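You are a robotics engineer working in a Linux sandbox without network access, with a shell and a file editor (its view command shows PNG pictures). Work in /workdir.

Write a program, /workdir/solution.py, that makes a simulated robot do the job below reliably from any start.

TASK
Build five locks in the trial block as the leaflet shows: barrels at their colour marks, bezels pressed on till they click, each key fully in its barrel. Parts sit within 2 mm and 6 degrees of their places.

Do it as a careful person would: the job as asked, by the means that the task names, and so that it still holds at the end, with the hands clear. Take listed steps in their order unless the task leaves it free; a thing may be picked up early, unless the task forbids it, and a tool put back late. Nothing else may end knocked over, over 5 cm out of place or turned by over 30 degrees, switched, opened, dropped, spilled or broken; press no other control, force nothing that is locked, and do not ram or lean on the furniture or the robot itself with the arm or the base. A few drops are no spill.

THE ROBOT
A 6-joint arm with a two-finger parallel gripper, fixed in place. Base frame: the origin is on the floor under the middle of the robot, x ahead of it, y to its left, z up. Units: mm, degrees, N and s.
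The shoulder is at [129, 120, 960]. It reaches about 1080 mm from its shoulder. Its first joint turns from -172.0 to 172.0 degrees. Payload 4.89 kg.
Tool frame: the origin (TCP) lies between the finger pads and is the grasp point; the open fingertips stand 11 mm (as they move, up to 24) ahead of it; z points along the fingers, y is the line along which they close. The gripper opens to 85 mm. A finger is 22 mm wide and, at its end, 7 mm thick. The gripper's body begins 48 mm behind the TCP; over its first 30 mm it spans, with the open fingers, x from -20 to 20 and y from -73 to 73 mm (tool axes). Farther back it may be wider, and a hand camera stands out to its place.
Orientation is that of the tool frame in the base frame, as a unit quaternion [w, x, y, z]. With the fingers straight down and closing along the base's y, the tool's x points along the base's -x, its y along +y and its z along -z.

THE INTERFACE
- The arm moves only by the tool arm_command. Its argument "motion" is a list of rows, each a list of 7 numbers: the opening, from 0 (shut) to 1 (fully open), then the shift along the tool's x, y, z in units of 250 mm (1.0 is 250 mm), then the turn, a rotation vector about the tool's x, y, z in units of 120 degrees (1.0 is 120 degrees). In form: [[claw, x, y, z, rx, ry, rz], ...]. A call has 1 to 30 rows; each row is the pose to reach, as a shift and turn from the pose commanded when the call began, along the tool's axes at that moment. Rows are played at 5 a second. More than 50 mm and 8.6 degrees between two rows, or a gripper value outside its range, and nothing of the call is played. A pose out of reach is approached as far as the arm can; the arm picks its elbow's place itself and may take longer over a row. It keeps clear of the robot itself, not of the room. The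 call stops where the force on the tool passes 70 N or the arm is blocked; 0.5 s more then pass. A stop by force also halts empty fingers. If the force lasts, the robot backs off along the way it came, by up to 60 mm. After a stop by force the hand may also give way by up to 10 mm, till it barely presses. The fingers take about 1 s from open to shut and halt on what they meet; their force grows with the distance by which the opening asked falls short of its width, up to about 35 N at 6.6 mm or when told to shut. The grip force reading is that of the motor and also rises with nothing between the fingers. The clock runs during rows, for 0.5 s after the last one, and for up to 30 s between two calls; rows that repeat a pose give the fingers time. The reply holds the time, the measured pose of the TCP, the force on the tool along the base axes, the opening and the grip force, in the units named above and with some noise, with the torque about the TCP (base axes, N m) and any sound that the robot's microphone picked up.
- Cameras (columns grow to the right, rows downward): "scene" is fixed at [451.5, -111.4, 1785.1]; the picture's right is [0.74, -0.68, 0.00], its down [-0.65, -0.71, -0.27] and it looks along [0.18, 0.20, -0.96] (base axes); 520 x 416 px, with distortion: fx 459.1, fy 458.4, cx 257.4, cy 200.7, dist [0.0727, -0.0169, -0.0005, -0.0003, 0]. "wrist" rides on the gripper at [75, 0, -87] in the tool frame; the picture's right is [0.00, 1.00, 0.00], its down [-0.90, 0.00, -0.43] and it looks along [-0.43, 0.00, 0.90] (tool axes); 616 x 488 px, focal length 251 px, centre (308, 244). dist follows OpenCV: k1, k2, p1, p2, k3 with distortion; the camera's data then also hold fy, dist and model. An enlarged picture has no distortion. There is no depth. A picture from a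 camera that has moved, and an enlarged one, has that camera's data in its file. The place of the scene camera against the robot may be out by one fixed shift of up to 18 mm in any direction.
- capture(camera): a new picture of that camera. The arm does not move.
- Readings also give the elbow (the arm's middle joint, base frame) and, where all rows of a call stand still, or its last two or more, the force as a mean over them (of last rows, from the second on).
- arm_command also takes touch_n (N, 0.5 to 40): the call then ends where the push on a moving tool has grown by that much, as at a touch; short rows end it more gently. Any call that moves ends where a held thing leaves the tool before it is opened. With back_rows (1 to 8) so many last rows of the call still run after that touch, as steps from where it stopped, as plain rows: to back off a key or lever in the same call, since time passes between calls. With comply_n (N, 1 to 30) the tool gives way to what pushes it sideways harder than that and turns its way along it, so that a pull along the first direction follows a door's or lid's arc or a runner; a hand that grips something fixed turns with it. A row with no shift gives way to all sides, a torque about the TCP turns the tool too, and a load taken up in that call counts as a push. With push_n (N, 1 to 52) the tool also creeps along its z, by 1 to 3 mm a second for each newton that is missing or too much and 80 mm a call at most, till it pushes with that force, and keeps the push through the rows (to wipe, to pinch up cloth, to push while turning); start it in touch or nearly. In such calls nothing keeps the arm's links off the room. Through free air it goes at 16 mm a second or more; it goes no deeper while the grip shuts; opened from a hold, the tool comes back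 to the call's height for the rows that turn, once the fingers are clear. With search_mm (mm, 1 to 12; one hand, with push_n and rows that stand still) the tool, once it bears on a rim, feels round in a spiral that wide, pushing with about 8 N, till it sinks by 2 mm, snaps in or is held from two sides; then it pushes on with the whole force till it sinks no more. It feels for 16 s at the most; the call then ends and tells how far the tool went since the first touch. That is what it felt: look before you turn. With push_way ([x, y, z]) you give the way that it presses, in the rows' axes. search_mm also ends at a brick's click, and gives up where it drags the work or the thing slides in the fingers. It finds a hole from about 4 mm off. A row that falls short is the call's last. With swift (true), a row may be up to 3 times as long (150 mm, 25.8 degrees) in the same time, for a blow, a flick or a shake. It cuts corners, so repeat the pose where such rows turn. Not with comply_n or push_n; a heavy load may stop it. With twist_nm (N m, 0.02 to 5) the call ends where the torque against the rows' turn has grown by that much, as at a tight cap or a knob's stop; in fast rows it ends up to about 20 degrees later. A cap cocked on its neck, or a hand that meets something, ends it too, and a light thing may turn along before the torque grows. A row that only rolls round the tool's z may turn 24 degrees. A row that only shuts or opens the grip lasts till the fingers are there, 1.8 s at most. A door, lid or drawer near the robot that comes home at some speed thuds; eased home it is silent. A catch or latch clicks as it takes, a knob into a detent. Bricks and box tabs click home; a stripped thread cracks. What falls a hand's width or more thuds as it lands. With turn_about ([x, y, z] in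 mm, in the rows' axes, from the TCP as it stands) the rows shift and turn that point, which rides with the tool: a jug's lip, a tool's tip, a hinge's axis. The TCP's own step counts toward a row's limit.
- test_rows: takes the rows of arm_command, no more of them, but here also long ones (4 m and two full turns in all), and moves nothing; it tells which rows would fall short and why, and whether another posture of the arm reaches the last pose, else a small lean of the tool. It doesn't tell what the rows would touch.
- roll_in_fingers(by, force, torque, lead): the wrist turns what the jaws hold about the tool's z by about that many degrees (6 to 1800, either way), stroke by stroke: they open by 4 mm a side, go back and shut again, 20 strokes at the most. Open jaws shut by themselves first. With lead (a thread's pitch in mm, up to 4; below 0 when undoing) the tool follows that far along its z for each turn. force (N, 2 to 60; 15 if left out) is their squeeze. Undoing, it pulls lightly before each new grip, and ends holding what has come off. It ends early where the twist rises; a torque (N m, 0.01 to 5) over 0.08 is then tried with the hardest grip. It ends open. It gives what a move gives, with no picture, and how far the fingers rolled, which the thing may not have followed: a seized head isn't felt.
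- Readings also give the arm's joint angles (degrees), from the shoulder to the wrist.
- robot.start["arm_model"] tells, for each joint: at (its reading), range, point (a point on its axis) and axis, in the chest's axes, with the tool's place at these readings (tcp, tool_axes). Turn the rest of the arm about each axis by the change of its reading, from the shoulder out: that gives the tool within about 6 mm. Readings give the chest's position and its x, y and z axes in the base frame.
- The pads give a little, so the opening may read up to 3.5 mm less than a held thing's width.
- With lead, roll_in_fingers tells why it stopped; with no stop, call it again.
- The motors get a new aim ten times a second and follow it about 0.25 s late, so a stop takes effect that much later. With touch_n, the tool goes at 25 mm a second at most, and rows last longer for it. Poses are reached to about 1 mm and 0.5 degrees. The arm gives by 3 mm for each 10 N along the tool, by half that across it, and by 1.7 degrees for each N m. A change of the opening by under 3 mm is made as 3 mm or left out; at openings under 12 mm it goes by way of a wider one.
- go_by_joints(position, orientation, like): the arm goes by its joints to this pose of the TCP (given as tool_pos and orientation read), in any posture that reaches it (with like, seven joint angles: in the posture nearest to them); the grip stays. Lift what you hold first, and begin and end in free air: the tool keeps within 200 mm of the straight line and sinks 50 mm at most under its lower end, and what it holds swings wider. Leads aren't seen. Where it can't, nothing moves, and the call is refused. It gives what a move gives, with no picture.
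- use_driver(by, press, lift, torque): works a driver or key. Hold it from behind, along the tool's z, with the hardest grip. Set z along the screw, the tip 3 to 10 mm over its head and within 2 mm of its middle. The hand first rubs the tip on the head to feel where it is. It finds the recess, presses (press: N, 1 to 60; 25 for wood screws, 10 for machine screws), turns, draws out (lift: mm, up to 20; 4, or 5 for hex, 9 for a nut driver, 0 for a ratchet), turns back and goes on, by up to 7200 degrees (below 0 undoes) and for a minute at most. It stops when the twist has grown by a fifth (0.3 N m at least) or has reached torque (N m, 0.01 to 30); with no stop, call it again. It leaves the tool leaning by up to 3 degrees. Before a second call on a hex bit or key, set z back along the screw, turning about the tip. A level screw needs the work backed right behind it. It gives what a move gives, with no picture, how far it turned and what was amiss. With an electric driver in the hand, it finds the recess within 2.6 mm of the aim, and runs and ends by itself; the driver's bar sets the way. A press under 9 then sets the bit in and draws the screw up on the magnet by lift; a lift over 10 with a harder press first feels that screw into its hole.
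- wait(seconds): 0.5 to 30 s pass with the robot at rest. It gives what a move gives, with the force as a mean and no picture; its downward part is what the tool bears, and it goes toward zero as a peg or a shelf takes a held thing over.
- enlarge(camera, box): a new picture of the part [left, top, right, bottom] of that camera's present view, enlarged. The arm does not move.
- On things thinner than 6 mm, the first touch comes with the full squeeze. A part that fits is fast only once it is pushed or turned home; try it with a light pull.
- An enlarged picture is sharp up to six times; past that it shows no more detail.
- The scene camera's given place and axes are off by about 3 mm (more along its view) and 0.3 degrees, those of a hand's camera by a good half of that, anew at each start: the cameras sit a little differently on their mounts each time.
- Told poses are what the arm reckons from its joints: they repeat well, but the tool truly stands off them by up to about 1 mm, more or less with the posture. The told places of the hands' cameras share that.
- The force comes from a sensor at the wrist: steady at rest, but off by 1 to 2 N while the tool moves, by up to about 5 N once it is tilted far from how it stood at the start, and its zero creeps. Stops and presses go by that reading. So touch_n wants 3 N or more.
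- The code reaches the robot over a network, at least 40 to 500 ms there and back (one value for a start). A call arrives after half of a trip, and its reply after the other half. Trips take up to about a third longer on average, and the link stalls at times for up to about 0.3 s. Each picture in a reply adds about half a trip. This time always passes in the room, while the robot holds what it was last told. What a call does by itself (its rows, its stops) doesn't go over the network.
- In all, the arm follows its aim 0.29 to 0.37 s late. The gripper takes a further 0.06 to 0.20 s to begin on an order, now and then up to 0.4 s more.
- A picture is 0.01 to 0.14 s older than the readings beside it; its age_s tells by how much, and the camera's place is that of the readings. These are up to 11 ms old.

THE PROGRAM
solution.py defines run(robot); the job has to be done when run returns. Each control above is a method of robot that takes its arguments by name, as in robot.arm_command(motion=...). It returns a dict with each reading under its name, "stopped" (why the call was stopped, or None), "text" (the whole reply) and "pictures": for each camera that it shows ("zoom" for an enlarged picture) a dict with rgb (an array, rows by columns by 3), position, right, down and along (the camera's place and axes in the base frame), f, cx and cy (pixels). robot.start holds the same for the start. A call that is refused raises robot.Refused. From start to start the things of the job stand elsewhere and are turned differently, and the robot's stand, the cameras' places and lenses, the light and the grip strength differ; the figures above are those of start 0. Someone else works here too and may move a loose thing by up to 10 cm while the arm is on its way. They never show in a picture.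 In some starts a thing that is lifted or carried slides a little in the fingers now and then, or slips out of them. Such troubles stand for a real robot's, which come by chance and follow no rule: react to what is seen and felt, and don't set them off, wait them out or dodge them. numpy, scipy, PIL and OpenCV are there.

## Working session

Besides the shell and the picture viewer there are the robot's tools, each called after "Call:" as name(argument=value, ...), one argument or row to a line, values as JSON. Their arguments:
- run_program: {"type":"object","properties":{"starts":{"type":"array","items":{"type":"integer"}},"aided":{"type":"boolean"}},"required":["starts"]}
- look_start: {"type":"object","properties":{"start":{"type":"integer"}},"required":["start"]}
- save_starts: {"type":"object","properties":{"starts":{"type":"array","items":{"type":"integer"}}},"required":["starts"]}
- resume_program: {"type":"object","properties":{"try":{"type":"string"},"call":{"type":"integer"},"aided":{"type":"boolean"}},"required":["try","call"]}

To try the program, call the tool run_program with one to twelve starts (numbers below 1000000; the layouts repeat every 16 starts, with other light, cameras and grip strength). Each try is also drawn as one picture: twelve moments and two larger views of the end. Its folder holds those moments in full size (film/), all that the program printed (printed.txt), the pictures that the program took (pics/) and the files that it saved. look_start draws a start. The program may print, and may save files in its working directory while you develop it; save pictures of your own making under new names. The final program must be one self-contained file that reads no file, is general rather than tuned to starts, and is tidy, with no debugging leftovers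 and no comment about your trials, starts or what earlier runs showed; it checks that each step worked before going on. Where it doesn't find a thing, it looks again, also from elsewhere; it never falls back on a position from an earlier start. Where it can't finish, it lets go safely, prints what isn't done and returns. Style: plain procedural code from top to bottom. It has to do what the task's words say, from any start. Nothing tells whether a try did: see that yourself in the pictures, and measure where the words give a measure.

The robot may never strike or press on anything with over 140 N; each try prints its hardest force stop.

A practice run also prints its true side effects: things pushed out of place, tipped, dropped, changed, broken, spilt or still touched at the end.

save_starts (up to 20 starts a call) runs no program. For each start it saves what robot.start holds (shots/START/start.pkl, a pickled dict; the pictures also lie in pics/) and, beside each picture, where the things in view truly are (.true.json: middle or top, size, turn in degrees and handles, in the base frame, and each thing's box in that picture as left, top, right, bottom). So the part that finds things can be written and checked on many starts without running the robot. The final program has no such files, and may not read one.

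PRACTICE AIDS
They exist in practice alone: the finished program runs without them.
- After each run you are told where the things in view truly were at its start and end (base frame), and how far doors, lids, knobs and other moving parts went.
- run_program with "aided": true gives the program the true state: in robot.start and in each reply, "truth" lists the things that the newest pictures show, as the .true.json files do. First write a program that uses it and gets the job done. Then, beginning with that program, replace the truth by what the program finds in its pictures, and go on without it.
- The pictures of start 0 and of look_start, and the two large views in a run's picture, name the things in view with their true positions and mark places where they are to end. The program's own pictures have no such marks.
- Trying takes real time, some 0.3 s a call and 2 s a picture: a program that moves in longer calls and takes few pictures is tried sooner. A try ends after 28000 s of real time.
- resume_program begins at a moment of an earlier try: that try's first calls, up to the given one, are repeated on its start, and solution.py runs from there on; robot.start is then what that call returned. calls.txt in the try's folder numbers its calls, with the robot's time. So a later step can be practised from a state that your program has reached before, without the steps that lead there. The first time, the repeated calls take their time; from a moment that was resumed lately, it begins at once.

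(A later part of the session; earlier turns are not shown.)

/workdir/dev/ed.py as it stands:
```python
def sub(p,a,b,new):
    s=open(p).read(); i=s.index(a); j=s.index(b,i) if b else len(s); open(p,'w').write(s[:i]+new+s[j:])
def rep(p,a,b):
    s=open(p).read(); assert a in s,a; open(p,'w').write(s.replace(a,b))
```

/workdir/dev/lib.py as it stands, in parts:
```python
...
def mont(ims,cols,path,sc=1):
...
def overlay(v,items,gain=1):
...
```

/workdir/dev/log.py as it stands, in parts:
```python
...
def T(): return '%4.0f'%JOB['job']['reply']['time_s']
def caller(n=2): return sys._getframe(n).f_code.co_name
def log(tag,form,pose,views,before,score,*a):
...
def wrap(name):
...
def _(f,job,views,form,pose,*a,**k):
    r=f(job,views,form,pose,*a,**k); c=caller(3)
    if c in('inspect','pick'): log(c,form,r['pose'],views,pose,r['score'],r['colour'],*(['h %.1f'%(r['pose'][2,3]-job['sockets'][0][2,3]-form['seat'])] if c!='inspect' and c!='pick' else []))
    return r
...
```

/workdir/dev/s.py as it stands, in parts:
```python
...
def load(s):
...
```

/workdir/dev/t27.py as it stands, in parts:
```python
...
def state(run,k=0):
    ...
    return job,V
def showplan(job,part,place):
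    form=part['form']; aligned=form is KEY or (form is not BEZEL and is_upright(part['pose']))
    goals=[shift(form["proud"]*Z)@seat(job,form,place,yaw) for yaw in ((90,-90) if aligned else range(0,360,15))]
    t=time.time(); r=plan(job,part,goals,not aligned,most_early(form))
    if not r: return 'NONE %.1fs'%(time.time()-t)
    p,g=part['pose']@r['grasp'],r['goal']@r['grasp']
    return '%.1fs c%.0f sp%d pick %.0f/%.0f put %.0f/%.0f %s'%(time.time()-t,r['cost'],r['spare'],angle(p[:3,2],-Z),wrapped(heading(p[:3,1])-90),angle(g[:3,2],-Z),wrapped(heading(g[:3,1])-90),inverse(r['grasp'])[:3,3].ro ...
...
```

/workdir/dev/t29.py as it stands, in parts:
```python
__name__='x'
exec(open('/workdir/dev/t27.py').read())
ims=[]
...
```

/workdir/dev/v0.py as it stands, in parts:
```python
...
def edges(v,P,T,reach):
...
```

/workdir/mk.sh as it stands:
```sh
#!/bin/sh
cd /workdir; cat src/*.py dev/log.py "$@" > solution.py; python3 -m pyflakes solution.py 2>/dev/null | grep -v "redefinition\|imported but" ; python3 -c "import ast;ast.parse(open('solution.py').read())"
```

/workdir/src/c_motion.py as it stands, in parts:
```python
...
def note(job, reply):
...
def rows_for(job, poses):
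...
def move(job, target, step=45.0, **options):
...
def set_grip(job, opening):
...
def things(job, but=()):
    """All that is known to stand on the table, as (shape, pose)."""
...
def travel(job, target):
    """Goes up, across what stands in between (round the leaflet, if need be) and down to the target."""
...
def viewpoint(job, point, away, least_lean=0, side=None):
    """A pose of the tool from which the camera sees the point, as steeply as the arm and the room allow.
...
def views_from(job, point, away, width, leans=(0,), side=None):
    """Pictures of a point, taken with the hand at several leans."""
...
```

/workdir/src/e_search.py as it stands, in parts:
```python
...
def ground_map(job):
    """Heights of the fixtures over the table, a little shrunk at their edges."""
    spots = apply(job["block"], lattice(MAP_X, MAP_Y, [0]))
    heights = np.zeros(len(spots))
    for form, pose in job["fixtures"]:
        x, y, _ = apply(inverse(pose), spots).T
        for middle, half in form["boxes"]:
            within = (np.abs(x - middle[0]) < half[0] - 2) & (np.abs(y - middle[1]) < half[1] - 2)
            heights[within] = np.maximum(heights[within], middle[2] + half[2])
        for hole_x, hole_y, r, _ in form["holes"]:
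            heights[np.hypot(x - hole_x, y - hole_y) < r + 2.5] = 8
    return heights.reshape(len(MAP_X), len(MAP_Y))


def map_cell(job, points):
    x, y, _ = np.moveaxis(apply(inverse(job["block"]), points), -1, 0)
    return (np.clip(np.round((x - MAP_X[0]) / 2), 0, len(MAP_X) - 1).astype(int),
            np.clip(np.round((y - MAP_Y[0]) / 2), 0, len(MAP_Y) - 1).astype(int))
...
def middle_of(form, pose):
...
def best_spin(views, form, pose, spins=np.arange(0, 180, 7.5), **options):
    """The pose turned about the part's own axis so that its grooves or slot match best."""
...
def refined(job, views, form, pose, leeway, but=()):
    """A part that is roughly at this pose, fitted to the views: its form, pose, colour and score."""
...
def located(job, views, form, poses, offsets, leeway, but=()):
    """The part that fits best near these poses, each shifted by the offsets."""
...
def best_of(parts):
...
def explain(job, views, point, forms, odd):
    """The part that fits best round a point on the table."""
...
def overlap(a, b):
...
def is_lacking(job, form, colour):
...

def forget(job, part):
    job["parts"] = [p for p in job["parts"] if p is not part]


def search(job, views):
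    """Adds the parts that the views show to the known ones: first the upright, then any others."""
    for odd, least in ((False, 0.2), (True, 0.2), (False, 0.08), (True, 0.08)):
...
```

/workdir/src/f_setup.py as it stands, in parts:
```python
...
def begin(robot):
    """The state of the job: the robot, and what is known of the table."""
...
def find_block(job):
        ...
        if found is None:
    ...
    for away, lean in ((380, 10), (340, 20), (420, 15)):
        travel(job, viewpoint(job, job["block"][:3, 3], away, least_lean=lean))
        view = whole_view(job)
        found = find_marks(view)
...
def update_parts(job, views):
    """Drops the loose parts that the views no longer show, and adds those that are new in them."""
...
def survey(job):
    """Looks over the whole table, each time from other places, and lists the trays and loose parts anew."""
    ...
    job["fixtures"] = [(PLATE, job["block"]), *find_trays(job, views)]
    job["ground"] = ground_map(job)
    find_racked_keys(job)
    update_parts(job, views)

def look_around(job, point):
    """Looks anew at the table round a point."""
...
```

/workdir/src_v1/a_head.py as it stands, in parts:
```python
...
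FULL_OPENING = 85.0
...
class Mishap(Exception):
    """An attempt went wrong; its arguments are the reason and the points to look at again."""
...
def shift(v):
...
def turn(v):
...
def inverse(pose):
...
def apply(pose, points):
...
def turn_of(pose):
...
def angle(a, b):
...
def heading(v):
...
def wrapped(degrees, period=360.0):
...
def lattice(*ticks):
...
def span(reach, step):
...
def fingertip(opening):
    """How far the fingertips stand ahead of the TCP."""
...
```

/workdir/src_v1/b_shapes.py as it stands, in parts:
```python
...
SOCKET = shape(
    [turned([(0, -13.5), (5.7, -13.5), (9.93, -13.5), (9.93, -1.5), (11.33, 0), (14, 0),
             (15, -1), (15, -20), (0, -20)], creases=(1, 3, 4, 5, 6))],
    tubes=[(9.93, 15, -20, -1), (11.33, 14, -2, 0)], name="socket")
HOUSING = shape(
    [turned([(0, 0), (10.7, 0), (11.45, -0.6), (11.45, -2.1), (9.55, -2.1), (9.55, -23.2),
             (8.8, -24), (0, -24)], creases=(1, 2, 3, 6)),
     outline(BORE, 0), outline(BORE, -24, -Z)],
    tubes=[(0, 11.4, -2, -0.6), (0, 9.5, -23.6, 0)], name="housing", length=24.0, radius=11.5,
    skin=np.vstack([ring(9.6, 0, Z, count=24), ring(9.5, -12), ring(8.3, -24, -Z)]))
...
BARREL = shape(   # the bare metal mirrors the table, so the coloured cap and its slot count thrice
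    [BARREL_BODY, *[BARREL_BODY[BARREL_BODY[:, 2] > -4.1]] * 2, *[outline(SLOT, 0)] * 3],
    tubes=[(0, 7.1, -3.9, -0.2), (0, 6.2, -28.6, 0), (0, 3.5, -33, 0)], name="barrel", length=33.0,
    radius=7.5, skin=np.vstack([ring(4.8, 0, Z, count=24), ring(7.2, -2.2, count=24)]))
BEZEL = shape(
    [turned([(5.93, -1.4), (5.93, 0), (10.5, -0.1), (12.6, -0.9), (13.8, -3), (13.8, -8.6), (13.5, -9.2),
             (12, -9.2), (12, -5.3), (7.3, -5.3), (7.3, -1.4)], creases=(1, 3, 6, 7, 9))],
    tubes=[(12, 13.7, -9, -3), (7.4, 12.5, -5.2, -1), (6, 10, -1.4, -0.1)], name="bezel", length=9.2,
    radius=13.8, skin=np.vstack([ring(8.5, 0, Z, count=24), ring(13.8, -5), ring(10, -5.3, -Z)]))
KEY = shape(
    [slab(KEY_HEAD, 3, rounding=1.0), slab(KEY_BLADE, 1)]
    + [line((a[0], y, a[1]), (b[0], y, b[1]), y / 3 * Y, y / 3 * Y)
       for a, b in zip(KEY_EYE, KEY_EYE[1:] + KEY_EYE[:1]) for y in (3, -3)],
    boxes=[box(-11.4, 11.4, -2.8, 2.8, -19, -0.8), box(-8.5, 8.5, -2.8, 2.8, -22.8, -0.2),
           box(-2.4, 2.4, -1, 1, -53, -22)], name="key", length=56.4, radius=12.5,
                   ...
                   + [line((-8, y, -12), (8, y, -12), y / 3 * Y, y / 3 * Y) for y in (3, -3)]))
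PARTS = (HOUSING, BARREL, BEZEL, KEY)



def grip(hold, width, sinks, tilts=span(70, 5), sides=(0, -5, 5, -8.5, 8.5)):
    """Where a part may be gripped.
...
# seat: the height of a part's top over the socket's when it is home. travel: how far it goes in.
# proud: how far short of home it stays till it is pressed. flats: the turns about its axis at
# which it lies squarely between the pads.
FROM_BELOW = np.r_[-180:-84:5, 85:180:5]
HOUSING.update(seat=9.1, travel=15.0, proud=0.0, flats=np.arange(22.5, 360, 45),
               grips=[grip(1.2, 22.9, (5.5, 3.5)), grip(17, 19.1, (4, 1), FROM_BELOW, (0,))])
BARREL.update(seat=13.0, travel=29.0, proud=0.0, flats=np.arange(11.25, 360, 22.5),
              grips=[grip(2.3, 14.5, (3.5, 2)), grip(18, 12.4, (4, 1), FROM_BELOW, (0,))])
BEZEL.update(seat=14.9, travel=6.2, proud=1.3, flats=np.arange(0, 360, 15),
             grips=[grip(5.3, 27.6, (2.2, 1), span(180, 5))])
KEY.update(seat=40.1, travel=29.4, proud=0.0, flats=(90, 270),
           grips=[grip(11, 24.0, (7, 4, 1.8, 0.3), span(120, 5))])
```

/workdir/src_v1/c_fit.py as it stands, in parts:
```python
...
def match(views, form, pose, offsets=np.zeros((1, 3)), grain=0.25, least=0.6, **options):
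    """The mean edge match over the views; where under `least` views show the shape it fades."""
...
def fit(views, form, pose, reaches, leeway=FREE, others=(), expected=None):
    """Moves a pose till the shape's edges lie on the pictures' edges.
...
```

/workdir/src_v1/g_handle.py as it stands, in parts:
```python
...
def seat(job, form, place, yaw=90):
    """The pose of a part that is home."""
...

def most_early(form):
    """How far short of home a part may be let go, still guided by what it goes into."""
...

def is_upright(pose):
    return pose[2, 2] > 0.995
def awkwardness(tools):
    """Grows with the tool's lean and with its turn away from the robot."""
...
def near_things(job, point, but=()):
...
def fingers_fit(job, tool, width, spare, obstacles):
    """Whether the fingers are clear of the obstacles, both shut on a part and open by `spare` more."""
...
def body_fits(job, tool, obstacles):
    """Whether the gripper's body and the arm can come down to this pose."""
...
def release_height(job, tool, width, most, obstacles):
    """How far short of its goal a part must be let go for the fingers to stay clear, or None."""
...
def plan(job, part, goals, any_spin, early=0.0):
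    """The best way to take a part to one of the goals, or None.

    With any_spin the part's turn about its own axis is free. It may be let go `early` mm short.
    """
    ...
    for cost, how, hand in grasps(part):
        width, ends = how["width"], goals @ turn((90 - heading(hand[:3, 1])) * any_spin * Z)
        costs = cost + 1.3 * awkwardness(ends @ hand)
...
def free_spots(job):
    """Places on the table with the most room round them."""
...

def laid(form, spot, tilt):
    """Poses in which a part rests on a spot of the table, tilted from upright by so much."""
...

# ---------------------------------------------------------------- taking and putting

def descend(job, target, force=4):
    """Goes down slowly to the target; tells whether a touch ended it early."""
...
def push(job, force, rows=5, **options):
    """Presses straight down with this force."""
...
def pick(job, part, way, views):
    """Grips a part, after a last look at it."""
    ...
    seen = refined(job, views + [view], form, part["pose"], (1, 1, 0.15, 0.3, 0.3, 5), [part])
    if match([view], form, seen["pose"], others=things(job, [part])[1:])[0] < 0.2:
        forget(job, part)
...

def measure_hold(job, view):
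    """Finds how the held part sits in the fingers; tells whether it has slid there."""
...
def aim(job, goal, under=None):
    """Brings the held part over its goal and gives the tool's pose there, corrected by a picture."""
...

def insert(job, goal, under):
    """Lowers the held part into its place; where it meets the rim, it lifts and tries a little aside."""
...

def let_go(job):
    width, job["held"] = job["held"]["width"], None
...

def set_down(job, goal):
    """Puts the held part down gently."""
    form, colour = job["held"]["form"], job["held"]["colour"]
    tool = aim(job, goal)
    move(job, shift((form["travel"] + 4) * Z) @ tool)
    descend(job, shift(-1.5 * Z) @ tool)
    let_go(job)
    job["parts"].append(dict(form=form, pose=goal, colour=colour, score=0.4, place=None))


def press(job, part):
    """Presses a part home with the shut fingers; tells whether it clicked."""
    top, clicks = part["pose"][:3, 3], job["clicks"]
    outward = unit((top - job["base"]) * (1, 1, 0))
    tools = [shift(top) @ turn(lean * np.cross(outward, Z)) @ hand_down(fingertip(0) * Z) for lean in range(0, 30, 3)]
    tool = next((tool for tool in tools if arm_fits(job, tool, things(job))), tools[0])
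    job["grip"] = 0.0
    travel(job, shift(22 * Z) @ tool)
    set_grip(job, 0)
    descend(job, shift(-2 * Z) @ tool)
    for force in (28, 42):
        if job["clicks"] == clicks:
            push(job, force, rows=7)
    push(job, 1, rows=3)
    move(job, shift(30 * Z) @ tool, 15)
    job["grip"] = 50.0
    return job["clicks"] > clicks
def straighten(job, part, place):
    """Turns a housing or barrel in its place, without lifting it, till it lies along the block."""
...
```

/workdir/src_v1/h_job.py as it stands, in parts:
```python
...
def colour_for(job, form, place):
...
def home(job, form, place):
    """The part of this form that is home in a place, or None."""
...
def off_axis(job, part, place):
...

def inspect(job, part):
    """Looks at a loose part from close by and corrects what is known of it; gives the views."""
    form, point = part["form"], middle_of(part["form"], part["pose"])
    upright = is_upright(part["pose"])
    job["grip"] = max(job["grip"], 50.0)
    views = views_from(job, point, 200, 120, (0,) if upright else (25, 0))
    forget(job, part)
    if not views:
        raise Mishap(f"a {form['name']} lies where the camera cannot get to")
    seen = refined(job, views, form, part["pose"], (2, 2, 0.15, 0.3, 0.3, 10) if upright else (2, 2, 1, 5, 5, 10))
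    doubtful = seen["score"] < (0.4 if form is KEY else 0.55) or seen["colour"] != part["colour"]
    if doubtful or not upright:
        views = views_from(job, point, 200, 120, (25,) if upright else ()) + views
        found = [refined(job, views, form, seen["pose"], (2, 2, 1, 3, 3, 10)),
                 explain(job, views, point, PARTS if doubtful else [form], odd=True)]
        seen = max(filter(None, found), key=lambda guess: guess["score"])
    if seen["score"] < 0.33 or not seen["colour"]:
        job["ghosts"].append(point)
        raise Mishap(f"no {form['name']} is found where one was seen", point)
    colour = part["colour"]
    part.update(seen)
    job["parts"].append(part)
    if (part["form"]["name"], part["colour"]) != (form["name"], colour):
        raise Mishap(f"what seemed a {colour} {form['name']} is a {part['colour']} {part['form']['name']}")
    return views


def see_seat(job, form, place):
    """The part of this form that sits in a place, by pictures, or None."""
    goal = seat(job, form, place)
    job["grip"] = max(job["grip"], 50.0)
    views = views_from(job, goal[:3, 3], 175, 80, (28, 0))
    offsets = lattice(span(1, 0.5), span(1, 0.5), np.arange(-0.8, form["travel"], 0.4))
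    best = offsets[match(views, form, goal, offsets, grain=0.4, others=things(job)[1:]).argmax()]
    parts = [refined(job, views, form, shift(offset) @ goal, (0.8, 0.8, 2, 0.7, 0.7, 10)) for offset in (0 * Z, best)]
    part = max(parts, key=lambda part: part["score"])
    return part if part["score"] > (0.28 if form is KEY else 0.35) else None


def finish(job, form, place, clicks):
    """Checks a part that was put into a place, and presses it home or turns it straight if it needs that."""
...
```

View /workdir/pics/a.png

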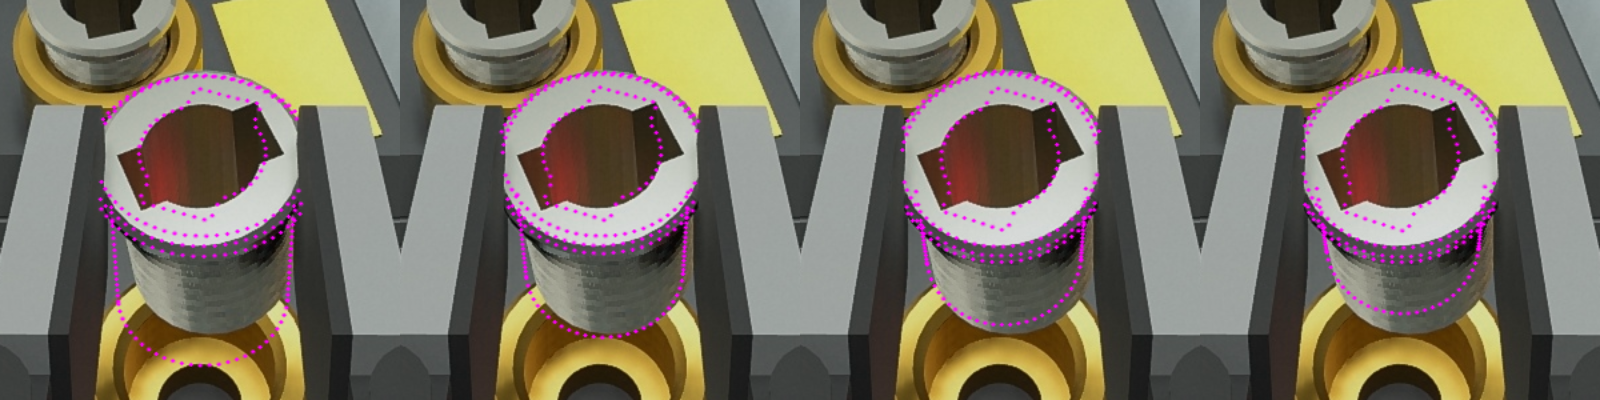

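```bash
cd /workdir; python3 - <<'E'
exec(open('dev/ed.py').read())
sub('src/g_handle.py','def measure_hold','def aim','''def likeliest_hold(view, form, pose, pads):
    """The pose of a held part that matches best, if it may have slid between the pads and swung about them."""
    slides, guesses = lattice(span(10, 0.5), [0], span(10, 0.5)), []
    for tilt in span(30, 3):
        swung = pads @ turn(tilt * Y) @ inverse(pads) @ pose
        scores = match([view], form, swung, slides @ pads[:3, :3].T, grain=0.4, most=250)
        scores -= 0.01 * np.linalg.norm(slides, axis=1) + 0.003 * abs(tilt)
        guesses.append((scores.max(), shift(pads[:3, :3] @ slides[scores.argmax()]) @ swung))
    return max(guesses, key=lambda guess: guess[0])[1]


def measure_hold(job, view):
    """Finds how the held part sits in the fingers; tells whether it has moved there."""
    held, pads = job["held"], view["tool"] @ shift((fingertip(job["held"]["width"]) - 4) * Z)
    form, expected = held["form"], view["tool"] @ held["pose"]

    def fitted(pose, *leeway):
        both = np.kron(np.eye(2), pads[:3, :3])
        own_axis = np.r_[0, 0, 0, pose[:3, 2]] * (form is not KEY) * 10
        stiffness = both @ np.diag(1 / np.square(leeway)) @ both.T + np.outer(own_axis, own_axis)
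        pose = fit([view], form, pose, (1.2, 0.9, 0.7, 0.5, 0.35, 0.25), stiffness)
        return match([view], form, pose)[0], pose

    guess = likeliest_hold(view, form, expected, pads)
    if form in (HOUSING, BARREL) and not is_upright(held["origin"]):
        spins = heading(pads[:3, 1] @ guess[:3, :3]) - 90 - form["flats"]
        spun = best_spin([view], form, guess, [spin for spin in wrapped(spins) if abs(spin) < 95])
        guess = likeliest_hold(view, form, expected @ inverse(guess) @ spun, pads)
    score, pose = fitted(expected, 0.3, 0.4, 0.6, 0.7, 1.2, 1.5)
    moved_score, moved_pose = fitted(guess, 1.5, 0.4, 1.5, 1, 4, 2)
    moved = moved_score > max(score + 0.08, 0.3)
    if moved or score > 0.2:
        held["pose"] = inverse(view["tool"]) @ (moved_pose if moved else pose)
    return moved


''')
E
cat > dev/t32.py <<'E'
exec(open('/workdir/dev/lib.py').read())
F={f['name']:f for f in (*PARTS,SOCKET)}; ims=[]
for run,ks,odd in (('runs/017_start48',(20,21,23),1),('runs/017_start51',(47,53,54),1),('runs/017_start50',(66,67),1),('runs/017_start54',None,0)):
    L=pickle.load(open(run+'/log.pkl','rb'))
    for k in ks or [k for k in range(len(L)) if L[k][0]=='held']:
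        tag,name,pose,views,before,score=L[k]; view=dict(views[0],rgb=cv2.imdecode(views[0]['rgb'],1)); form=F[name]
        job=dict(held=dict(form=form,pose=inverse(view['tool'])@before,width=form['grips'][0]['width'],origin=turn(90*odd*X)))
        b=job['held']['pose']; t=time.time(); m=measure_hold(job,view); a=job['held']['pose']
        print(k,name,m,(a-b)[:3,3],turn_of(inverse(b)@a),'%.2f was %.2f %.1fs'%(match([view],form,view['tool']@a)[0],score,time.time()-t))
        if ks: ims.append(cv2.resize(overlay(view,[(form,view['tool']@a)])[40:340,158:458],(330,330)))
mont(ims,4,'/workdir/pics/a.png',1)
E
OMP_NUM_THREADS=1 python3 dev/t32.py
```

```text
20 housing True [-0.83  0.05  7.16] [ -1.33   3.21 -47.88] 0.73 was 0.62 0.3s
21 housing True [ 0.19 -0.06 -0.26] [  0.91  -0.15 -47.86] 0.75 was 0.63 0.4s
23 housing True [ 0.85 -0.02 -1.26] [  5.47  -3.84 -47.57] 0.77 was 0.64 0.5s
47 barrel True [-0.53  0.    2.81] [ 0.15  0.13 49.41] 0.81 was 0.68 0.5s
53 barrel True [-0.54  0.03 -1.16] [-9.85 -2.18  2.56] 0.85 was 0.86 0.6s
54 barrel False [-0.04 -0.    0.01] [0.09 0.   0.  ] 0.90 was 0.90 0.6s
66 bezel True [ 0.29  0.12 -2.13] [ 0.33 -3.67  0.01] 0.60 was 0.62 0.3s
67 bezel False [-0.02  0.02  0.04] [ 0.06 -0.05  0.  ] 0.51 was 0.52 0.3s
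2 housing False [-0.11 -0.   -0.2 ] [ 0.31  0.24 -0.  ] 0.67 was 0.67 0.3s
6 housing False [-0.05  0.03  0.07] [ 0.9   0.14 -0.  ] 0.74 was 0.74 0.3s
10 housing False [-0.26 -0.   -0.65] [ 0.51 -0.04  0.  ] 0.73 was 0.73 0.3s
14 housing False [-0.07  0.02 -0.08] [ 0.49  0.16 -0.  ] 0.74 was 0.75 0.3s
18 housing False [-0.16  0.04 -0.24] [-0.03 -0.29 -0.  ] 0.69 was 0.70 0.3s
22 barrel False [-0.11 -0.01 -0.08] [-0.46  0.64  0.  ] 0.71 was 0.71 0.3s
26 barrel False [-0.2  -0.   -0.26] [-0.24  0.55 -0.  ] 0.78 was 0.80 0.3s
30 barrel False [-0.04  0.02  0.1 ] [-0.2  -0.23  0.  ] 0.79 was 0.80 0.3s
34 barrel False [-0.03  0.05  0.06] [-0.16 -0.51  0.  ] 0.81 was 0.82 0.3s
38 barrel False [-0.2   0.02 -0.26] [-0.41  0.13 -0.  ] 0.83 was 0.83 0.3s
42 bezel False [-0.04  0.03 -0.14] [-0.02  0.1   0.  ] 0.52 was 0.53 0.3s
47 bezel False [0.07 0.02 0.28] [ 0.08  0.2  -0.  ] 0.55 was 0.56 0.3s
52 bezel False [-0.1  0.1 -0.3] [-0.02  0.12  0.  ] 0.53 was 0.53 0.3s
57 bezel False [ 0.01 -0.01  0.04] [ 0.    0.34 -0.  ] 0.56 was 0.57 0.3s
64 bezel True [-1.52 -0.08 -1.54] [ 0.12 -1.26 -0.  ] 0.40 was 0.41 0.3s
65 bezel False [-0.   -0.04 -0.02] [-0.01  0.05 -0.  ] 0.42 was 0.43 0.3s
70 key False [-0.1   0.03 -0.25] [-0.57 -0.75 -0.22] 0.54 was 0.54 0.3s
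74 key False [-0.04  0.2  -0.11] [-0.53 -0.67 -0.63] 0.40 was 0.51 0.3s
75 key False [ 0.   -0.06  0.03] [ 0.08 -0.52 -0.38] 0.57 was 0.58 0.3s
79 key False [-0.09 -0.01 -0.27] [-0.33 -0.13  0.23] 0.68 was 0.69 0.3s
83 key False [-0.08  0.03 -0.22] [-0.29  0.54 -0.08] 0.74 was 0.75 0.3s
87 key False [ 0.04 -0.04  0.14] [-0.08 -0.48 -0.04] 0.70 was 0.71 0.3s
```

View /workdir/pics/a.png

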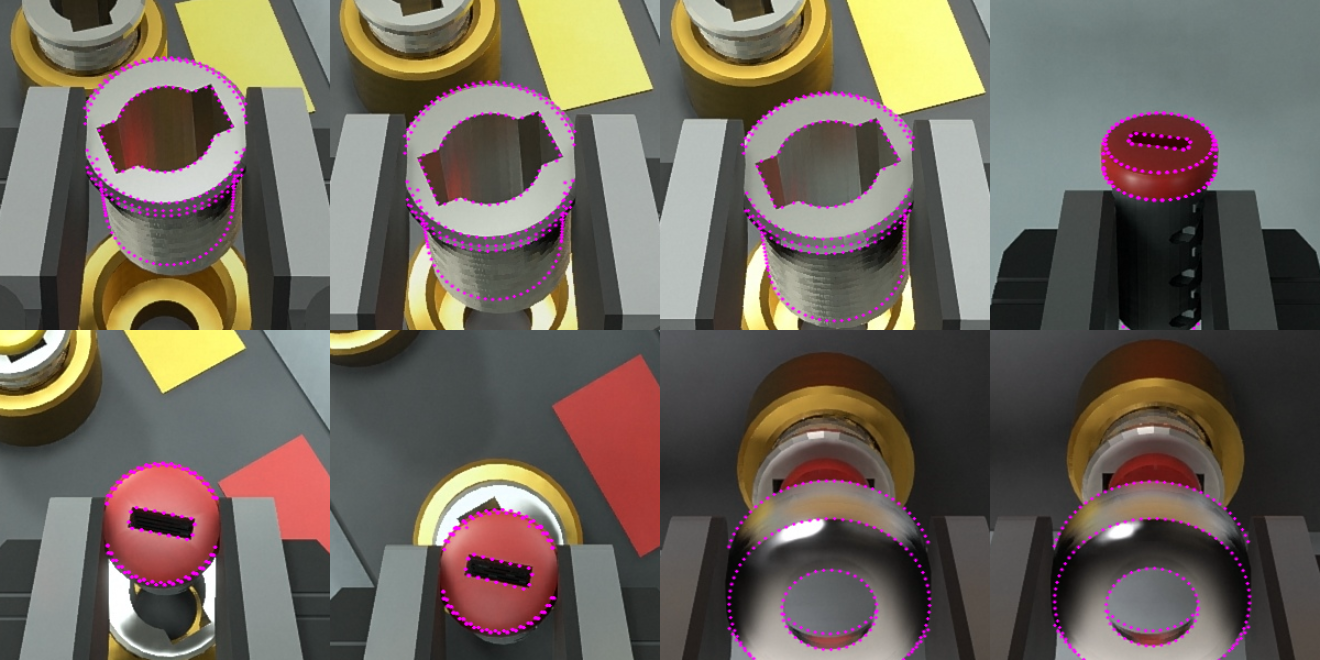

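```bash
cd /workdir; python3 - <<'E'
exec(open('dev/ed.py').read())
rep('src/g_handle.py','''    if form in (HOUSING, BARREL) and not is_upright(held["origin"]):
''','''    top_shows = angle(guess[:3, 2], view["at"] - guess[:3, 3]) < 68
    if form in (HOUSING, BARREL) and top_shows and not is_upright(held["origin"]):
''')
sub('src/g_handle.py','def most_early','def is_upright','')
sub('src/g_handle.py','def laid','# ---------------------------------------------------------------- taking','''def laid(form, spot, tilt, yaws=range(0, 360, 30)):
    """Poses in which a part rests on a spot of the table, its top tilted from upright toward each yaw."""
    pose = turn(tilt * Y) @ turn(90 * Z) @ shift(form["length"] / 2 * Z)
    pose = shift(-apply(pose, form["hull"])[:, 2].min() * Z) @ pose
    return [shift(spot) @ turn(yaw * Z) @ pose @ turn(spin * Z) for yaw in yaws for spin in (0, 180)]


def way_home(job, part, place):
    """The best way to take a part straight to its place, or None."""
    form = part["form"]
    if form is HOUSING and part["pose"][2, 2] < 0.8:
        return None     # held aslant by its thin flange, it would jam in the socket
    goals = [shift(form["proud"] * Z) @ seat(job, form, place, yaw)
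             for yaw in (range(0, 360, 15) if form is BEZEL else (90, -90))]
    return plan(job, part, goals, form is BEZEL, form["guided"] - 1.6)


def way_upright(job, part, spots):
    """The best way to stand a part on one of these spots, or None."""
    ways = (plan(job, part, laid(part["form"], spot, 0), True) for spot in spots if part["form"] is not KEY)
    return next(filter(None, ways), None)


def way_lying(job, part, spots, place):
    """A way to lay a part on one of these spots, if possible so that it can be taken on from there."""
    any_way = None
    for yaw, spot in itertools.product((90, -90, 45, -45, 135, -135), spots):
        way = plan(job, part, laid(part["form"], spot, 88, [yaw]), part["form"] is not KEY)
        moved = way and dict(part, pose=way["goal"])
        if way and (way_home(job, moved, place) or way_upright(job, moved, spots)):
            return way
        any_way = any_way or way
    return any_way


''')
sub('src/g_handle.py','    if match([view], form, seen["pose"], others','        forget(job, part)\n        raise','''    shown = match([view], form, seen["pose"], lattice(*[span(1, 0.25)] * 3), others=things(job, [part])[1:])
    if shown.max() < 0.22:
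''')
sub('src/g_handle.py','def insert','def let_go','''PECKS = ([(0, 0), (-1, 0), (1, 0)], [(0, 0), (0, 1), (0, -1), (-2, 0), (2, 0)],
         [(0, 0), (-1, 1), (1, -1), (1, 1), (-1, -1), (-3, 0), (3, 0)])


def insert(job, goal, under):
    """Lowers the held part into its place; where it meets the rim, it lifts and tries a little aside."""
    form, width = job["held"]["form"], job["held"]["width"]
    clear, low_enough = shift((form["travel"] + 4.5) * Z), form["guided"]
    for pecks in PECKS:
        tool = aim(job, goal, under)
        short = release_height(job, tool, width, form["guided"] - 1.6, near_things(job, goal[:3, 3]))
        if short is None or not body_fits(job, shift(short * Z) @ tool, things(job)):
            break
        for aside in pecks:
            there = shift(np.array(aside) @ [np.cross(Z, tool[:3, 1]), tool[:3, 1]]) @ tool
            move(job, clear @ there, touch_n=6)
            descend(job, shift((short or -0.8) * Z) @ there)
            height = job["tool"][2, 3] - tool[2, 3]
            if form is BEZEL:   # it sinks so little that only the rim's own height tells
                low_enough = max(low_enough, min(height, 5) - 1.7)
            elif (short + 1.5 < height or form is KEY) and height < form["travel"] - 1.8:
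                push(job, 15 if form is KEY else 7, rows=10)
                push(job, 1, rows=3)
            if job["tool"][2, 3] - tool[2, 3] < low_enough:
                return
            move(job, clear @ there)
    raise Mishap(f"a {form['name']} does not go in")


''')
sub('src/g_handle.py','def set_down','def press','''def set_down(job, goal):
    """Puts the held part down gently."""
    form, colour = job["held"]["form"], job["held"]["colour"]
    tool = aim(job, goal)
    move(job, shift((form["travel"] + 6) * Z) @ tool, touch_n=6)
    descend(job, shift(-5 * Z) @ tool)
    let_go(job)
    job["parts"].append(dict(form=form, pose=goal, colour=colour, score=0.4, place=None))


def empty_hand(job):
    """Stands the held part on a free spot, or else puts it back, or else down where it is."""
    held = job["held"]
    form, grasp, obstacles = held["form"], inverse(held["pose"]), things(job)
    goals = [goal for spot in free_spots(job) for goal in laid(form, spot, 0) if form is not KEY]
    goals = (goal for goal in sorted(goals, key=lambda goal: awkwardness(goal @ grasp))
             if body_fits(job, goal @ grasp, obstacles) and fingers_fit(job, goal @ grasp, held["width"], 7, obstacles))
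    try:
        set_down(job, next(goals, held["origin"]))
    finally:
        if job["held"]:
            descend(job, shift(-150 * Z) @ job["aim"])
            let_go(job)


''')
rep('src/b_shapes.py','''# proud: how far short of home it stays till it is pressed. flats: the turns about its axis at
# which it lies squarely between the pads.''','''# proud: how far short of home it stays till it is pressed. guided: how far short it may be let
# go. flats: the turns about its axis at which it lies squarely between the pads.''')
rep('src/b_shapes.py','travel=15.0, proud=0.0,','travel=15.0, proud=0.0, guided=10.0,')
rep('src/b_shapes.py','travel=29.0, proud=0.0,','travel=29.0, proud=0.0, guided=17.0,')
rep('src/b_shapes.py','travel=6.2, proud=1.3,','travel=6.2, proud=1.3, guided=1.6,')
rep('src/b_shapes.py','travel=29.4, proud=0.0,','travel=29.4, proud=0.0, guided=22.0,')
rep('src/b_shapes.py','PARTS = (HOUSING, BARREL, BEZEL, KEY)\n\n','PARTS = (HOUSING, BARREL, BEZEL, KEY)\n')
rep('src/e_search.py','''            heights[np.hypot(x - hole_x, y - hole_y) < r + 2.5] = 8
''','''            heights[np.hypot(x - hole_x, y - hole_y) < r + 2.5] = 8
    fixed = [(13, pose) for pose in job["sockets"]]
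    fixed += [(p["form"]["radius"] - 2, p["pose"]) for p in job["parts"] if p["place"] is not None and p["form"] is not KEY]
    for r, pose in fixed:
        within = np.hypot(*(spots - pose[:3, 3])[:, :2].T) < r
        heights[within] = np.maximum(heights[within], pose[2, 3] - job["block"][2, 3])
''')
rep('src/e_search.py','"""Heights of the fixtures over the table, a little shrunk at their edges."""','"""Heights of the fixtures and the built-in parts over the table, a little shrunk at their edges."""')
rep('src/f_setup.py','    job["ground"] = ground_map(job)\n','')
rep('src/f_setup.py','    search(job, views)\n','    job["ground"] = ground_map(job)\n    search(job, views)\n')
sub('src/h_job.py','def inspect',None,'''def inspect(job, part):
    """Looks at a loose part from close by and corrects what is known of it; gives the views."""
    form, colour, pose = part["form"], part["colour"], part["pose"]
    point, upright = middle_of(form, pose), is_upright(pose)
    views = views_from(job, point, 200, 120, (0,) if upright else (25, 0))
    forget(job, part)
    if not views:
        raise Mishap(f"a {form['name']} lies where the camera cannot get to")
    seen = refined(job, views, form, pose, (2, 2, 0.15, 0.3, 0.3, 10) if upright else (2, 2, 1, 5, 5, 10))
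    if not upright or seen["score"] < (0.4 if form is KEY else 0.55) or seen["colour"] != colour:
        views += views_from(job, point, 200, 120, (25,) * upright)
        seen = best_of([refined(job, views, form, seen["pose"], (2, 2, 1, 3, 3, 10)),
                        explain(job, views, point, [form], odd=True)])
        if seen["score"] < 0.55:
            other = explain(job, views, point, [f for f in PARTS if f is not form], odd=True)
            seen = other if other and other["score"] > max(0.5, seen["score"] + 0.12) else seen
    if seen["score"] < 0.3 or not seen["colour"]:
        job["ghosts"].append(point)
        raise Mishap(f"no {form['name']} is found where one was seen", point)
    part.update(seen)
    job["parts"].append(part)
    if seen["form"] is not form or seen["colour"] != colour:
        raise Mishap(f"what seemed a {colour} {form['name']} is a {seen['colour']} {seen['form']['name']}")
    if form is BARREL and abs(seen["pose"][2, 2]) < 0.7:    # its slot shows only from the cap's side
        views += views_from(job, point, 200, 120, (35,), side=seen["pose"][:3, 2])
        part["pose"] = refined(job, views, form, seen["pose"], (1, 1, 1, 3, 3, 10), [part])["pose"]
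    return views


def see_seat(job, form, place):
    """The part of this form that sits in or on a place, by pictures, or None."""
    goal, leeway = seat(job, form, place), (0.8, 0.8, 2, 0.7, 0.7, 10)
    views = views_from(job, goal[:3, 3], 175, 90, (28, 0))
    if not views:
        return None
    heights = np.arange(-0.8, form["travel"] + 4, 0.4)
    part = best_of([refined(job, views, form, goal, leeway),
                    located(job, views, form, [goal], lattice(span(1, 0.5), span(1, 0.5), heights), leeway)])
    if part["score"] < (0.3 if form is KEY else 0.55):
        foot = shift(-form["length"] * Z)
        leaning = [goal @ foot @ turn(tilt * turn(way * Z)[:3, 0]) @ inverse(foot)
                   for tilt in (7, 15, 24) for way in range(0, 360, 30)]
        offsets = lattice(span(4, 0.8), span(4, 0.8), heights[::2])
        job["ground"] = ground_map(job)
        askew = best_of([located(job, views, form, leaning, offsets, (2, 2, 2, 4, 4, 10)),
                         explain(job, views, goal[:3, 3], [form], odd=True)])
        part = askew if askew["score"] > max(0.38, part["score"] + 0.08) else part
    return part if part["score"] > (0.28 if form is KEY else 0.38) else None


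def finish(job, form, place, part, clicks):
    """Presses a part that was seen in its place home or turns it straight, as needed, and books it.

    clicks: how many had been heard before it was put there.
    """
    goal, colour = seat(job, form, place), colour_for(job, form, place)
    for attempt in range(5):
        clicked = job["clicks"] > clicks
        if form is KEY and clicked and (part is None or part["score"] < 0.45):
            part = dict(form=form, pose=goal, colour=colour, score=0.45, place=None)
        if part is None:
            raise Mishap(f"no {form['name']} is seen in its place", goal[:3, 3])
        error = inverse(goal) @ part["pose"]
        if np.hypot(*error[:2, 3]) > 2 or not is_upright(error) or part["colour"] != colour:
            break
        if form in (BEZEL, KEY) and attempt < 2 and (not clicked or error[2, 3] > 1.6):
            press(job, part)
        elif error[2, 3] > 1.6 and not clicked:
            break
        else:
            part["pose"] = goal @ shift(error[:3, 3] * (1, 1, 0)) @ turn(heading(error[:3, 0]) * Z)
            if form is BEZEL or attempt == 4 or abs(wrapped(heading(error[:3, 0]), 180)) < 3 + attempt / 2:
                part["place"] = place
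                break
            straighten(job, part, place)
        part = see_seat(job, form, place)
    job["parts"].append(part)


def lay_aside(job, part, place, views):
    """Sets a part down on a free spot, upright if the hand can turn it so; tells whether it could."""
    spots = list(free_spots(job))
    way = way_upright(job, part, spots) or way_lying(job, part, spots, place)
    if way:
        pick(job, part, way, views)
        set_down(job, way["goal"])
    return way is not None


def make_room(job, part, place, views):
    """Lays a part that cannot go straight to its place aside, or else its nearest neighbour."""
    def apart(other):
        return np.linalg.norm(middle_of(other["form"], other["pose"]) - middle_of(part["form"], part["pose"]))

    if not lay_aside(job, part, place, views):
        loose = [other for other in job["parts"] if other is not part and other["place"] is None]
        other = min((other for other in loose if other["form"] is not KEY), key=apart, default=None)
        if other is None or apart(other) > 55 or not lay_aside(job, other, place, inspect(job, other)):
            raise Mishap(f"a {part['form']['name']} cannot be gripped", part["pose"][:3, 3])


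def choose(job, form, place):
    """The loose part that is best taken for a place, or None."""
    def effort(part):
        away = off_axis(job, part, place)
        return (10 * (away > 20) + away / 300 + 3 * (part["pose"][2, 2] < 0.98) - 2 * part["score"]
                + 4 * part.get("tries", 0))

    return min((part for part in job["parts"] if part["form"] is form and part["place"] is None
                and part["colour"] == colour_for(job, form, place)), key=effort, default=None)


def find_lost(job, form, place, point=None):
    """Looks for a part that is lost: in its place, else round a point, else on the whole table."""
    near = point is None or np.linalg.norm((point - job["sockets"][place][:3, 3])[:2]) < 40
    part = see_seat(job, form, place) if near and is_lacking(job, form, colour_for(job, form, place)) else None
    if part and not any(overlap(part, other) for other in job["parts"] if other["place"] is None):
        finish(job, form, place, part, job["clicks"])
    elif point is None:
        survey(job)
    else:
        look_around(job, point)


def install(job, form, place):
    """One attempt to bring a part home."""
    part = choose(job, form, place)
    if part is None:
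        return find_lost(job, form, place)
    for other in job["parts"]:
        if other["place"] is None and other is not part and off_axis(job, other, place) < 24:
            return make_room(job, other, place, inspect(job, other))
    part["tries"] = part.get("tries", 0) + 1
    views = inspect(job, part)
    way = way_home(job, part, place)
    if way is None:
        return make_room(job, part, place, views)
    under, clicks = home(job, BARREL if form is KEY else HOUSING, place), job["clicks"]
    pick(job, part, way, views)
    insert(job, way["goal"], (under["form"], under["pose"]) if under else (SOCKET, job["sockets"][place]))
    let_go(job)
    finish(job, form, place, see_seat(job, form, place), clicks)


def build(job):
    """Works through the steps in their order, with several attempts at each."""
    attempts = {(k, place): 0 for k in range(len(PARTS)) for place in range(5)}
    points = []
    while True:
        steps = [(k, count // 4, place) for (k, place), count in attempts.items() if count < 12
                 and not home(job, PARTS[k], place) and (k == 0 or home(job, PARTS[k - 1], place))]
        if not steps:
            return
        k, _, place = min(steps)
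        attempts[k, place] += 1
        try:
            if job["held"]:
                empty_hand(job)
            while points:
                find_lost(job, PARTS[k], place, points.pop())
            if not home(job, PARTS[k], place):
                install(job, PARTS[k], place)
        except (Mishap, job["robot"].Refused) as mishap:
            print("Trying again:", mishap.args[0])
            points += mishap.args[1:]


def withdraw(job):
    """Leaves the hand empty, open and clear of everything."""
    if job["held"]:
        empty_hand(job)
    move(job, shift(max(job["base"][2] - job["aim"][2, 3], 0) * Z) @ job["aim"])
    set_grip(job, FULL_OPENING)


def run(robot):
    job = begin(robot)
    for steps in ((find_block, measure_camera_mount, measure_block, survey, build), (withdraw,)):
        try:
            for step in steps:
                step(job)
        except (Trouble, Mishap, robot.Refused) as trouble:
            print("Stopped:", trouble.args[0])
    missing = [f"{form['name']} {place + 1}" for form in PARTS for place in range(5) if not home(job, form, place)]
    print("Not done: " + ", ".join(missing) if missing else "All five locks are built.")
''')
rep('src/f_setup.py','''        travel(job, viewpoint(job, job["block"][:3, 3], away, least_lean=lean))
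        view''','''        travel(job, viewpoint(job, job["block"][:3, 3], away, lean) or job["aim"])
        view''')
rep('src/f_setup.py','''        travel(job, viewpoint(job, job["block"][:3, 3], away, lean) or job["aim"])
        view''','''        tool = viewpoint(job, job["block"][:3, 3], away, lean)
        if tool is not None:
            travel(job, tool)
        view''')
rep('dev/log.py',"if c in('inspect','pick')","if c in('inspect','pick')")
E
./mk.sh; grep -n "most_early\|most_early" src/*.py dev/t27.py | head -3
python3 - <<'E'
exec(open('/workdir/dev/ed.py').read())
sub('/workdir/dev/t27.py','def showplan',None,'''def showway(part,r):
    if not r: return 'NONE'
    p,g=part['pose']@r['grasp'],r['goal']@r['grasp']
    return 'c%.0f sp%d pick %.0f/%.0f put %.0f/%.0f %s'%(r['cost'],r['spare'],angle(p[:3,2],-Z),wrapped(heading(p[:3,1])-90),angle(g[:3,2],-Z),wrapped(heading(g[:3,1])-90),inverse(r['grasp'])[:3,3].round())
def chain(job,part,place):
    t=time.time(); out=[]; job['parts'].append(part)
    for k in range(4):
        w=way_home(job,part,place)
        if w: out.append('HOME '+showway(part,w)); break
        spots=list(free_spots(job)); w=way_upright(job,part,spots); tag='UP '
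        if not w: w=way_lying(job,part,spots,place); tag='LIE '
        out.append(tag+showway(part,w))
        if not w: break
        part['pose']=w['goal']
    forget(job,part)
    return ' > '.join(out)+' %.1fs'%(time.time()-t)
if __name__=='__main__':
    job,V=state(sys.argv[1]); update_parts(job,V)
    job['parts']=[p for p in job['parts'] if p['form'] in (KEY,BEZEL)]
    spot=list(free_spots(job))[1]; print(spot)
    for form,tilt in ((KEY,88),(HOUSING,87),(BARREL,88),(BEZEL,180),(HOUSING,180)):
        for pose in laid(form,spot,tilt)[::6 if tilt<100 else 24]:
            print(form['name'],tilt,pose[:3,2].round(1),chain(job,dict(form=form,pose=pose,place=None,colour='grey'),2))
''')
E
OMP_NUM_THREADS=1 python3 dev/t27.py runs/017_start54
```

```text
dev/t27.py:13:    t=time.time(); r=plan(job,part,goals,not aligned,most_early(form))
[814.73 289.99 739.83]
key 88 [1. 0. 0.] LIE c5 sp12 pick 2/0 put 2/90 [-11.   0.  22.] > HOME c24 sp12 pick 43/90 put 45/-0 [-16.   0.  16.] 0.1s
key 88 [0. 1. 0.] HOME c24 sp12 pick 43/90 put 45/-0 [-16.   0.  16.] 0.0s
key 88 [-1.  0.  0.] LIE c5 sp12 pick 2/0 put 2/-90 [11.  0. 22.] > HOME c24 sp12 pick 43/90 put 45/-0 [-16.   0.  16.] 0.1s
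key 88 [-0. -1.  0.] HOME c25 sp12 pick 38/-90 put 50/-0 [-17.   0.  16.] 0.0s
housing 87 [1.  0.  0.1] LIE NONE 2.2s
housing 87 [0.  1.  0.1] UP c18 sp12 pick 42/90 put 45/-0 [-6.  0. 18.] > HOME c0 sp12 pick 0/22 put 0/22 [-0.  0. 17.] 0.2s
housing 87 [-1.   0.   0.1] UP c17 sp12 pick 47/0 put 40/-0 [ 6.  0. 17.] > HOME c0 sp12 pick 0/22 put 0/22 [-0. -0. 17.] 0.1s
housing 87 [-0.  -1.   0.1] UP c18 sp12 pick 42/-90 put 45/-0 [-6.  0. 18.] > HOME c0 sp12 pick 0/22 put 0/22 [-0.  0. 17.] 0.2s
barrel 88 [1. 0. 0.] LIE NONE 2.4s
barrel 88 [0. 1. 0.] HOME c21 sp12 pick 43/90 put 45/-0 [-7.  0. 21.] 0.1s
barrel 88 [-1.  0.  0.] HOME c34 sp5 pick 30/0 put 60/-168 [10. -0. 21.] 0.1s
barrel 88 [-0. -1.  0.] HOME c21 sp12 pick 33/-90 put 55/-0 [-7.  0. 19.] 0.1s
bezel 180 [ 0.  0. -1.] LIE NONE 9.7s
housing 180 [ 0.  0. -1.] LIE NONE 5.7s
```

```bash
cd /workdir; python3 - <<'E'
exec(open('dev/ed.py').read())
rep('src/g_handle.py','goals @ turn((90 - heading(hand[:3, 1])) * any_spin * Z)','goals @ turn(-heading(hand[:3, 1]) * any_spin * Z)')
rep('src/g_handle.py',"With any_spin the part's turn about its own axis is free. It may be let go `early` mm short.","With any_spin the fingers close along a goal's x, however the part is turned about its own axis.\n    The part may be let go `early` mm short.")
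E
OMP_NUM_THREADS=1 python3 dev/t27.py runs/017_start54;OMP_NUM_THREADS=1 python3 dev/t27.py runs/017_start48
```

```text
[814.73 289.99 739.83]
key 88 [1. 0. 0.] LIE c5 sp12 pick 2/0 put 2/90 [-11.   0.  22.] > HOME c24 sp12 pick 43/90 put 45/-0 [-16.   0.  16.] 0.2s
key 88 [0. 1. 0.] HOME c24 sp12 pick 43/90 put 45/-0 [-16.   0.  16.] 0.1s
key 88 [-1.  0.  0.] LIE c5 sp12 pick 2/0 put 2/-90 [11.  0. 22.] > HOME c24 sp12 pick 43/90 put 45/-0 [-16.   0.  16.] 0.2s
key 88 [-0. -1.  0.] HOME c25 sp12 pick 38/-90 put 50/-0 [-17.   0.  16.] 0.1s
housing 87 [1.  0.  0.1] LIE c5 sp12 pick 3/0 put 2/90 [-17.   0.  20.] > UP c18 sp12 pick 48/90 put 40/0 [-6.  0. 17.] > HOME c0 sp12 pick 0/22 put 0/22 [-0.  0. 17.] 1.2s
housing 87 [0.  1.  0.1] UP c18 sp12 pick 42/90 put 45/0 [-6.  0. 18.] > HOME c0 sp12 pick 0/22 put 0/22 [-0.  0. 17.] 0.3s
housing 87 [-1.   0.   0.1] UP c17 sp12 pick 47/0 put 40/0 [ 6.  0. 17.] > HOME c0 sp12 pick 0/22 put 0/22 [-0. -0. 17.] 0.2s
housing 87 [-0.  -1.   0.1] UP c18 sp12 pick 42/-90 put 45/0 [-6.  0. 18.] > HOME c0 sp12 pick 0/22 put 0/22 [-0.  0. 17.] 0.3s
barrel 88 [1. 0. 0.] LIE c5 sp12 pick 2/0 put 2/90 [-18.   0.  20.] > HOME c20 sp12 pick 48/90 put 40/-0 [-10.   0.  19.] 0.9s
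barrel 88 [0. 1. 0.] HOME c21 sp12 pick 43/90 put 45/-0 [-7.  0. 21.] 0.1s
barrel 88 [-1.  0.  0.] HOME c34 sp5 pick 30/0 put 60/-168 [10. -0. 21.] 0.1s
barrel 88 [-0. -1.  0.] HOME c21 sp12 pick 33/-90 put 55/-0 [-7.  0. 19.] 0.1s
bezel 180 [ 0.  0. -1.] LIE NONE 15.2s
housing 180 [ 0.  0. -1.] LIE c23 sp12 pick 50/-22 put 42/-90 [13.  0. 34.] > UP c22 sp12 pick 44/90 put 45/0 [-9. -0. 18.] > HOME c0 sp12 pick 0/12 put 0/22 [-0. -0. 17.] 2.6s
[ 613.83 -459.39  739.69]
key 88 [1. 0. 0.] HOME c23 sp12 pick 43/0 put 45/-0 [-16.   0.  16.] 0.1s
key 88 [0. 1. 0.] HOME c24 sp12 pick 43/90 put 45/-0 [-16.   0.  16.] 0.1s
key 88 [-1.  0.  0.] HOME c27 sp12 pick 43/-180 put 45/-0 [-16.   0.  16.] 0.1s
key 88 [-0. -1.  0.] HOME c24 sp12 pick 43/-90 put 45/-0 [-16.   0.  16.] 0.1s
housing 87 [1.  0.  0.1] UP c17 sp12 pick 42/0 put 45/0 [-6.  0. 18.] > HOME c0 sp12 pick 0/22 put 0/22 [-0.  0. 17.] 0.3s
housing 87 [0.  1.  0.1] UP c18 sp12 pick 47/-90 put 40/0 [ 6.  0. 17.] > HOME c0 sp12 pick 0/22 put 0/22 [-0. -0. 17.] 0.3s
housing 87 [-1.   0.   0.1] UP c17 sp12 pick 47/0 put 40/0 [ 6.  0. 17.] > HOME c0 sp12 pick 0/22 put 0/22 [-0. -0. 17.] 0.2s
housing 87 [-0.  -1.   0.1] UP c18 sp12 pick 47/90 put 40/0 [ 6.  0. 17.] > HOME c0 sp12 pick 0/22 put 0/22 [-0. -0. 17.] 0.3s
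barrel 88 [1. 0. 0.] HOME c20 sp12 pick 43/0 put 45/-0 [-7.  0. 21.] 0.2s
barrel 88 [0. 1. 0.] HOME c20 sp12 pick 48/90 put 40/-0 [-10.   0.  19.] 0.2s
barrel 88 [-1.  0.  0.] HOME c23 sp12 pick 48/-180 put 40/-0 [-10.   0.  19.] 0.3s
barrel 88 [-0. -1.  0.] HOME c20 sp12 pick 48/-90 put 40/-0 [-10.   0.  19.] 0.2s
bezel 180 [ 0.  0. -1.] LIE NONE 22.3s
housing 180 [ 0.  0. -1.] LIE c23 sp12 pick 50/-22 put 42/-90 [13.  0. 34.] > UP c18 sp12 pick 48/90 put 40/-0 [-6.  0. 17.] > HOME c0 sp12 pick 0/-0 put 0/22 [-0. -0. 17.] 4.1s
```

```bash
cd /workdir; python3 - <<'E'
exec(open('dev/ed.py').read())
rep('src/b_shapes.py','grips=[grip(5.3, 27.6, (2.2, 1), span(180, 5))])','grips=[grip(5.3, 27.6, (2.2, 1), span(180, 5)), grip(7.3, 27.6, (2.2, 1), FROM_BELOW)])')
E
OMP_NUM_THREADS=1 python3 dev/t27.py runs/017_start54 | tail -2
cat > dev/inject.py <<'E'

RNG={}
@wrap('pick')
def _(f,job,part,*a):
    if not RNG: RNG['g']=np.random.default_rng(int(job['robot'].start['pictures']['scene']['rgb'].sum())); RNG['n']={}
    name=part['form']['name']; n=RNG['n'][name]=RNG['n'].get(name,0)+1
    RNG['drop']=n in DROPS.get(name,())
    return f(job,part,*a)
@wrap('play')
def _(f,job,poses,**o):
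    if job['held'] and RNG.get('drop') and caller(3)=='travel':
        RNG['drop']=False; k=int(RNG['g'].integers(1,min(len(poses),27)+1)); held=job['held']
        ps=(poses+poses[-1:]*2)[:k+2]; rows=rows_for(job,ps)
        for r in rows[max(k-2,0):]: r[0]=(held['width']+6)/85
        note(job,job['robot'].arm_command(motion=rows)); job['aim']=job['tool']; job['held']=None; set_grip(job,0)
        print(T(),'  INJECT drop',held['form']['name'],held['colour'],'row',k,'of',len(poses),(job['tool']@held['pose'])[:3,3])
        raise Mishap('slipped',(job['tool']@held['pose'])[:3,3])
    return f(job,poses,**o)
DROPS=dict(housing=(2,),barrel=(2,),bezel=(2,),key=(1,4))
E
./mk.sh
```

```text
bezel 180 [ 0.  0. -1.] LIE c25 sp12 pick 45/0 put 47/-90 [10.  0. 28.] > HOME c20 sp12 pick 40/90 put 50/-0 [-4.  0. 18.] 7.8s
housing 180 [ 0.  0. -1.] LIE c23 sp12 pick 50/-22 put 42/-90 [13.  0. 34.] > UP c22 sp12 pick 44/90 put 45/0 [-9. -0. 18.] > HOME c0 sp12 pick 0/12 put 0/22 [-0. -0. 17.] 3.0s
```

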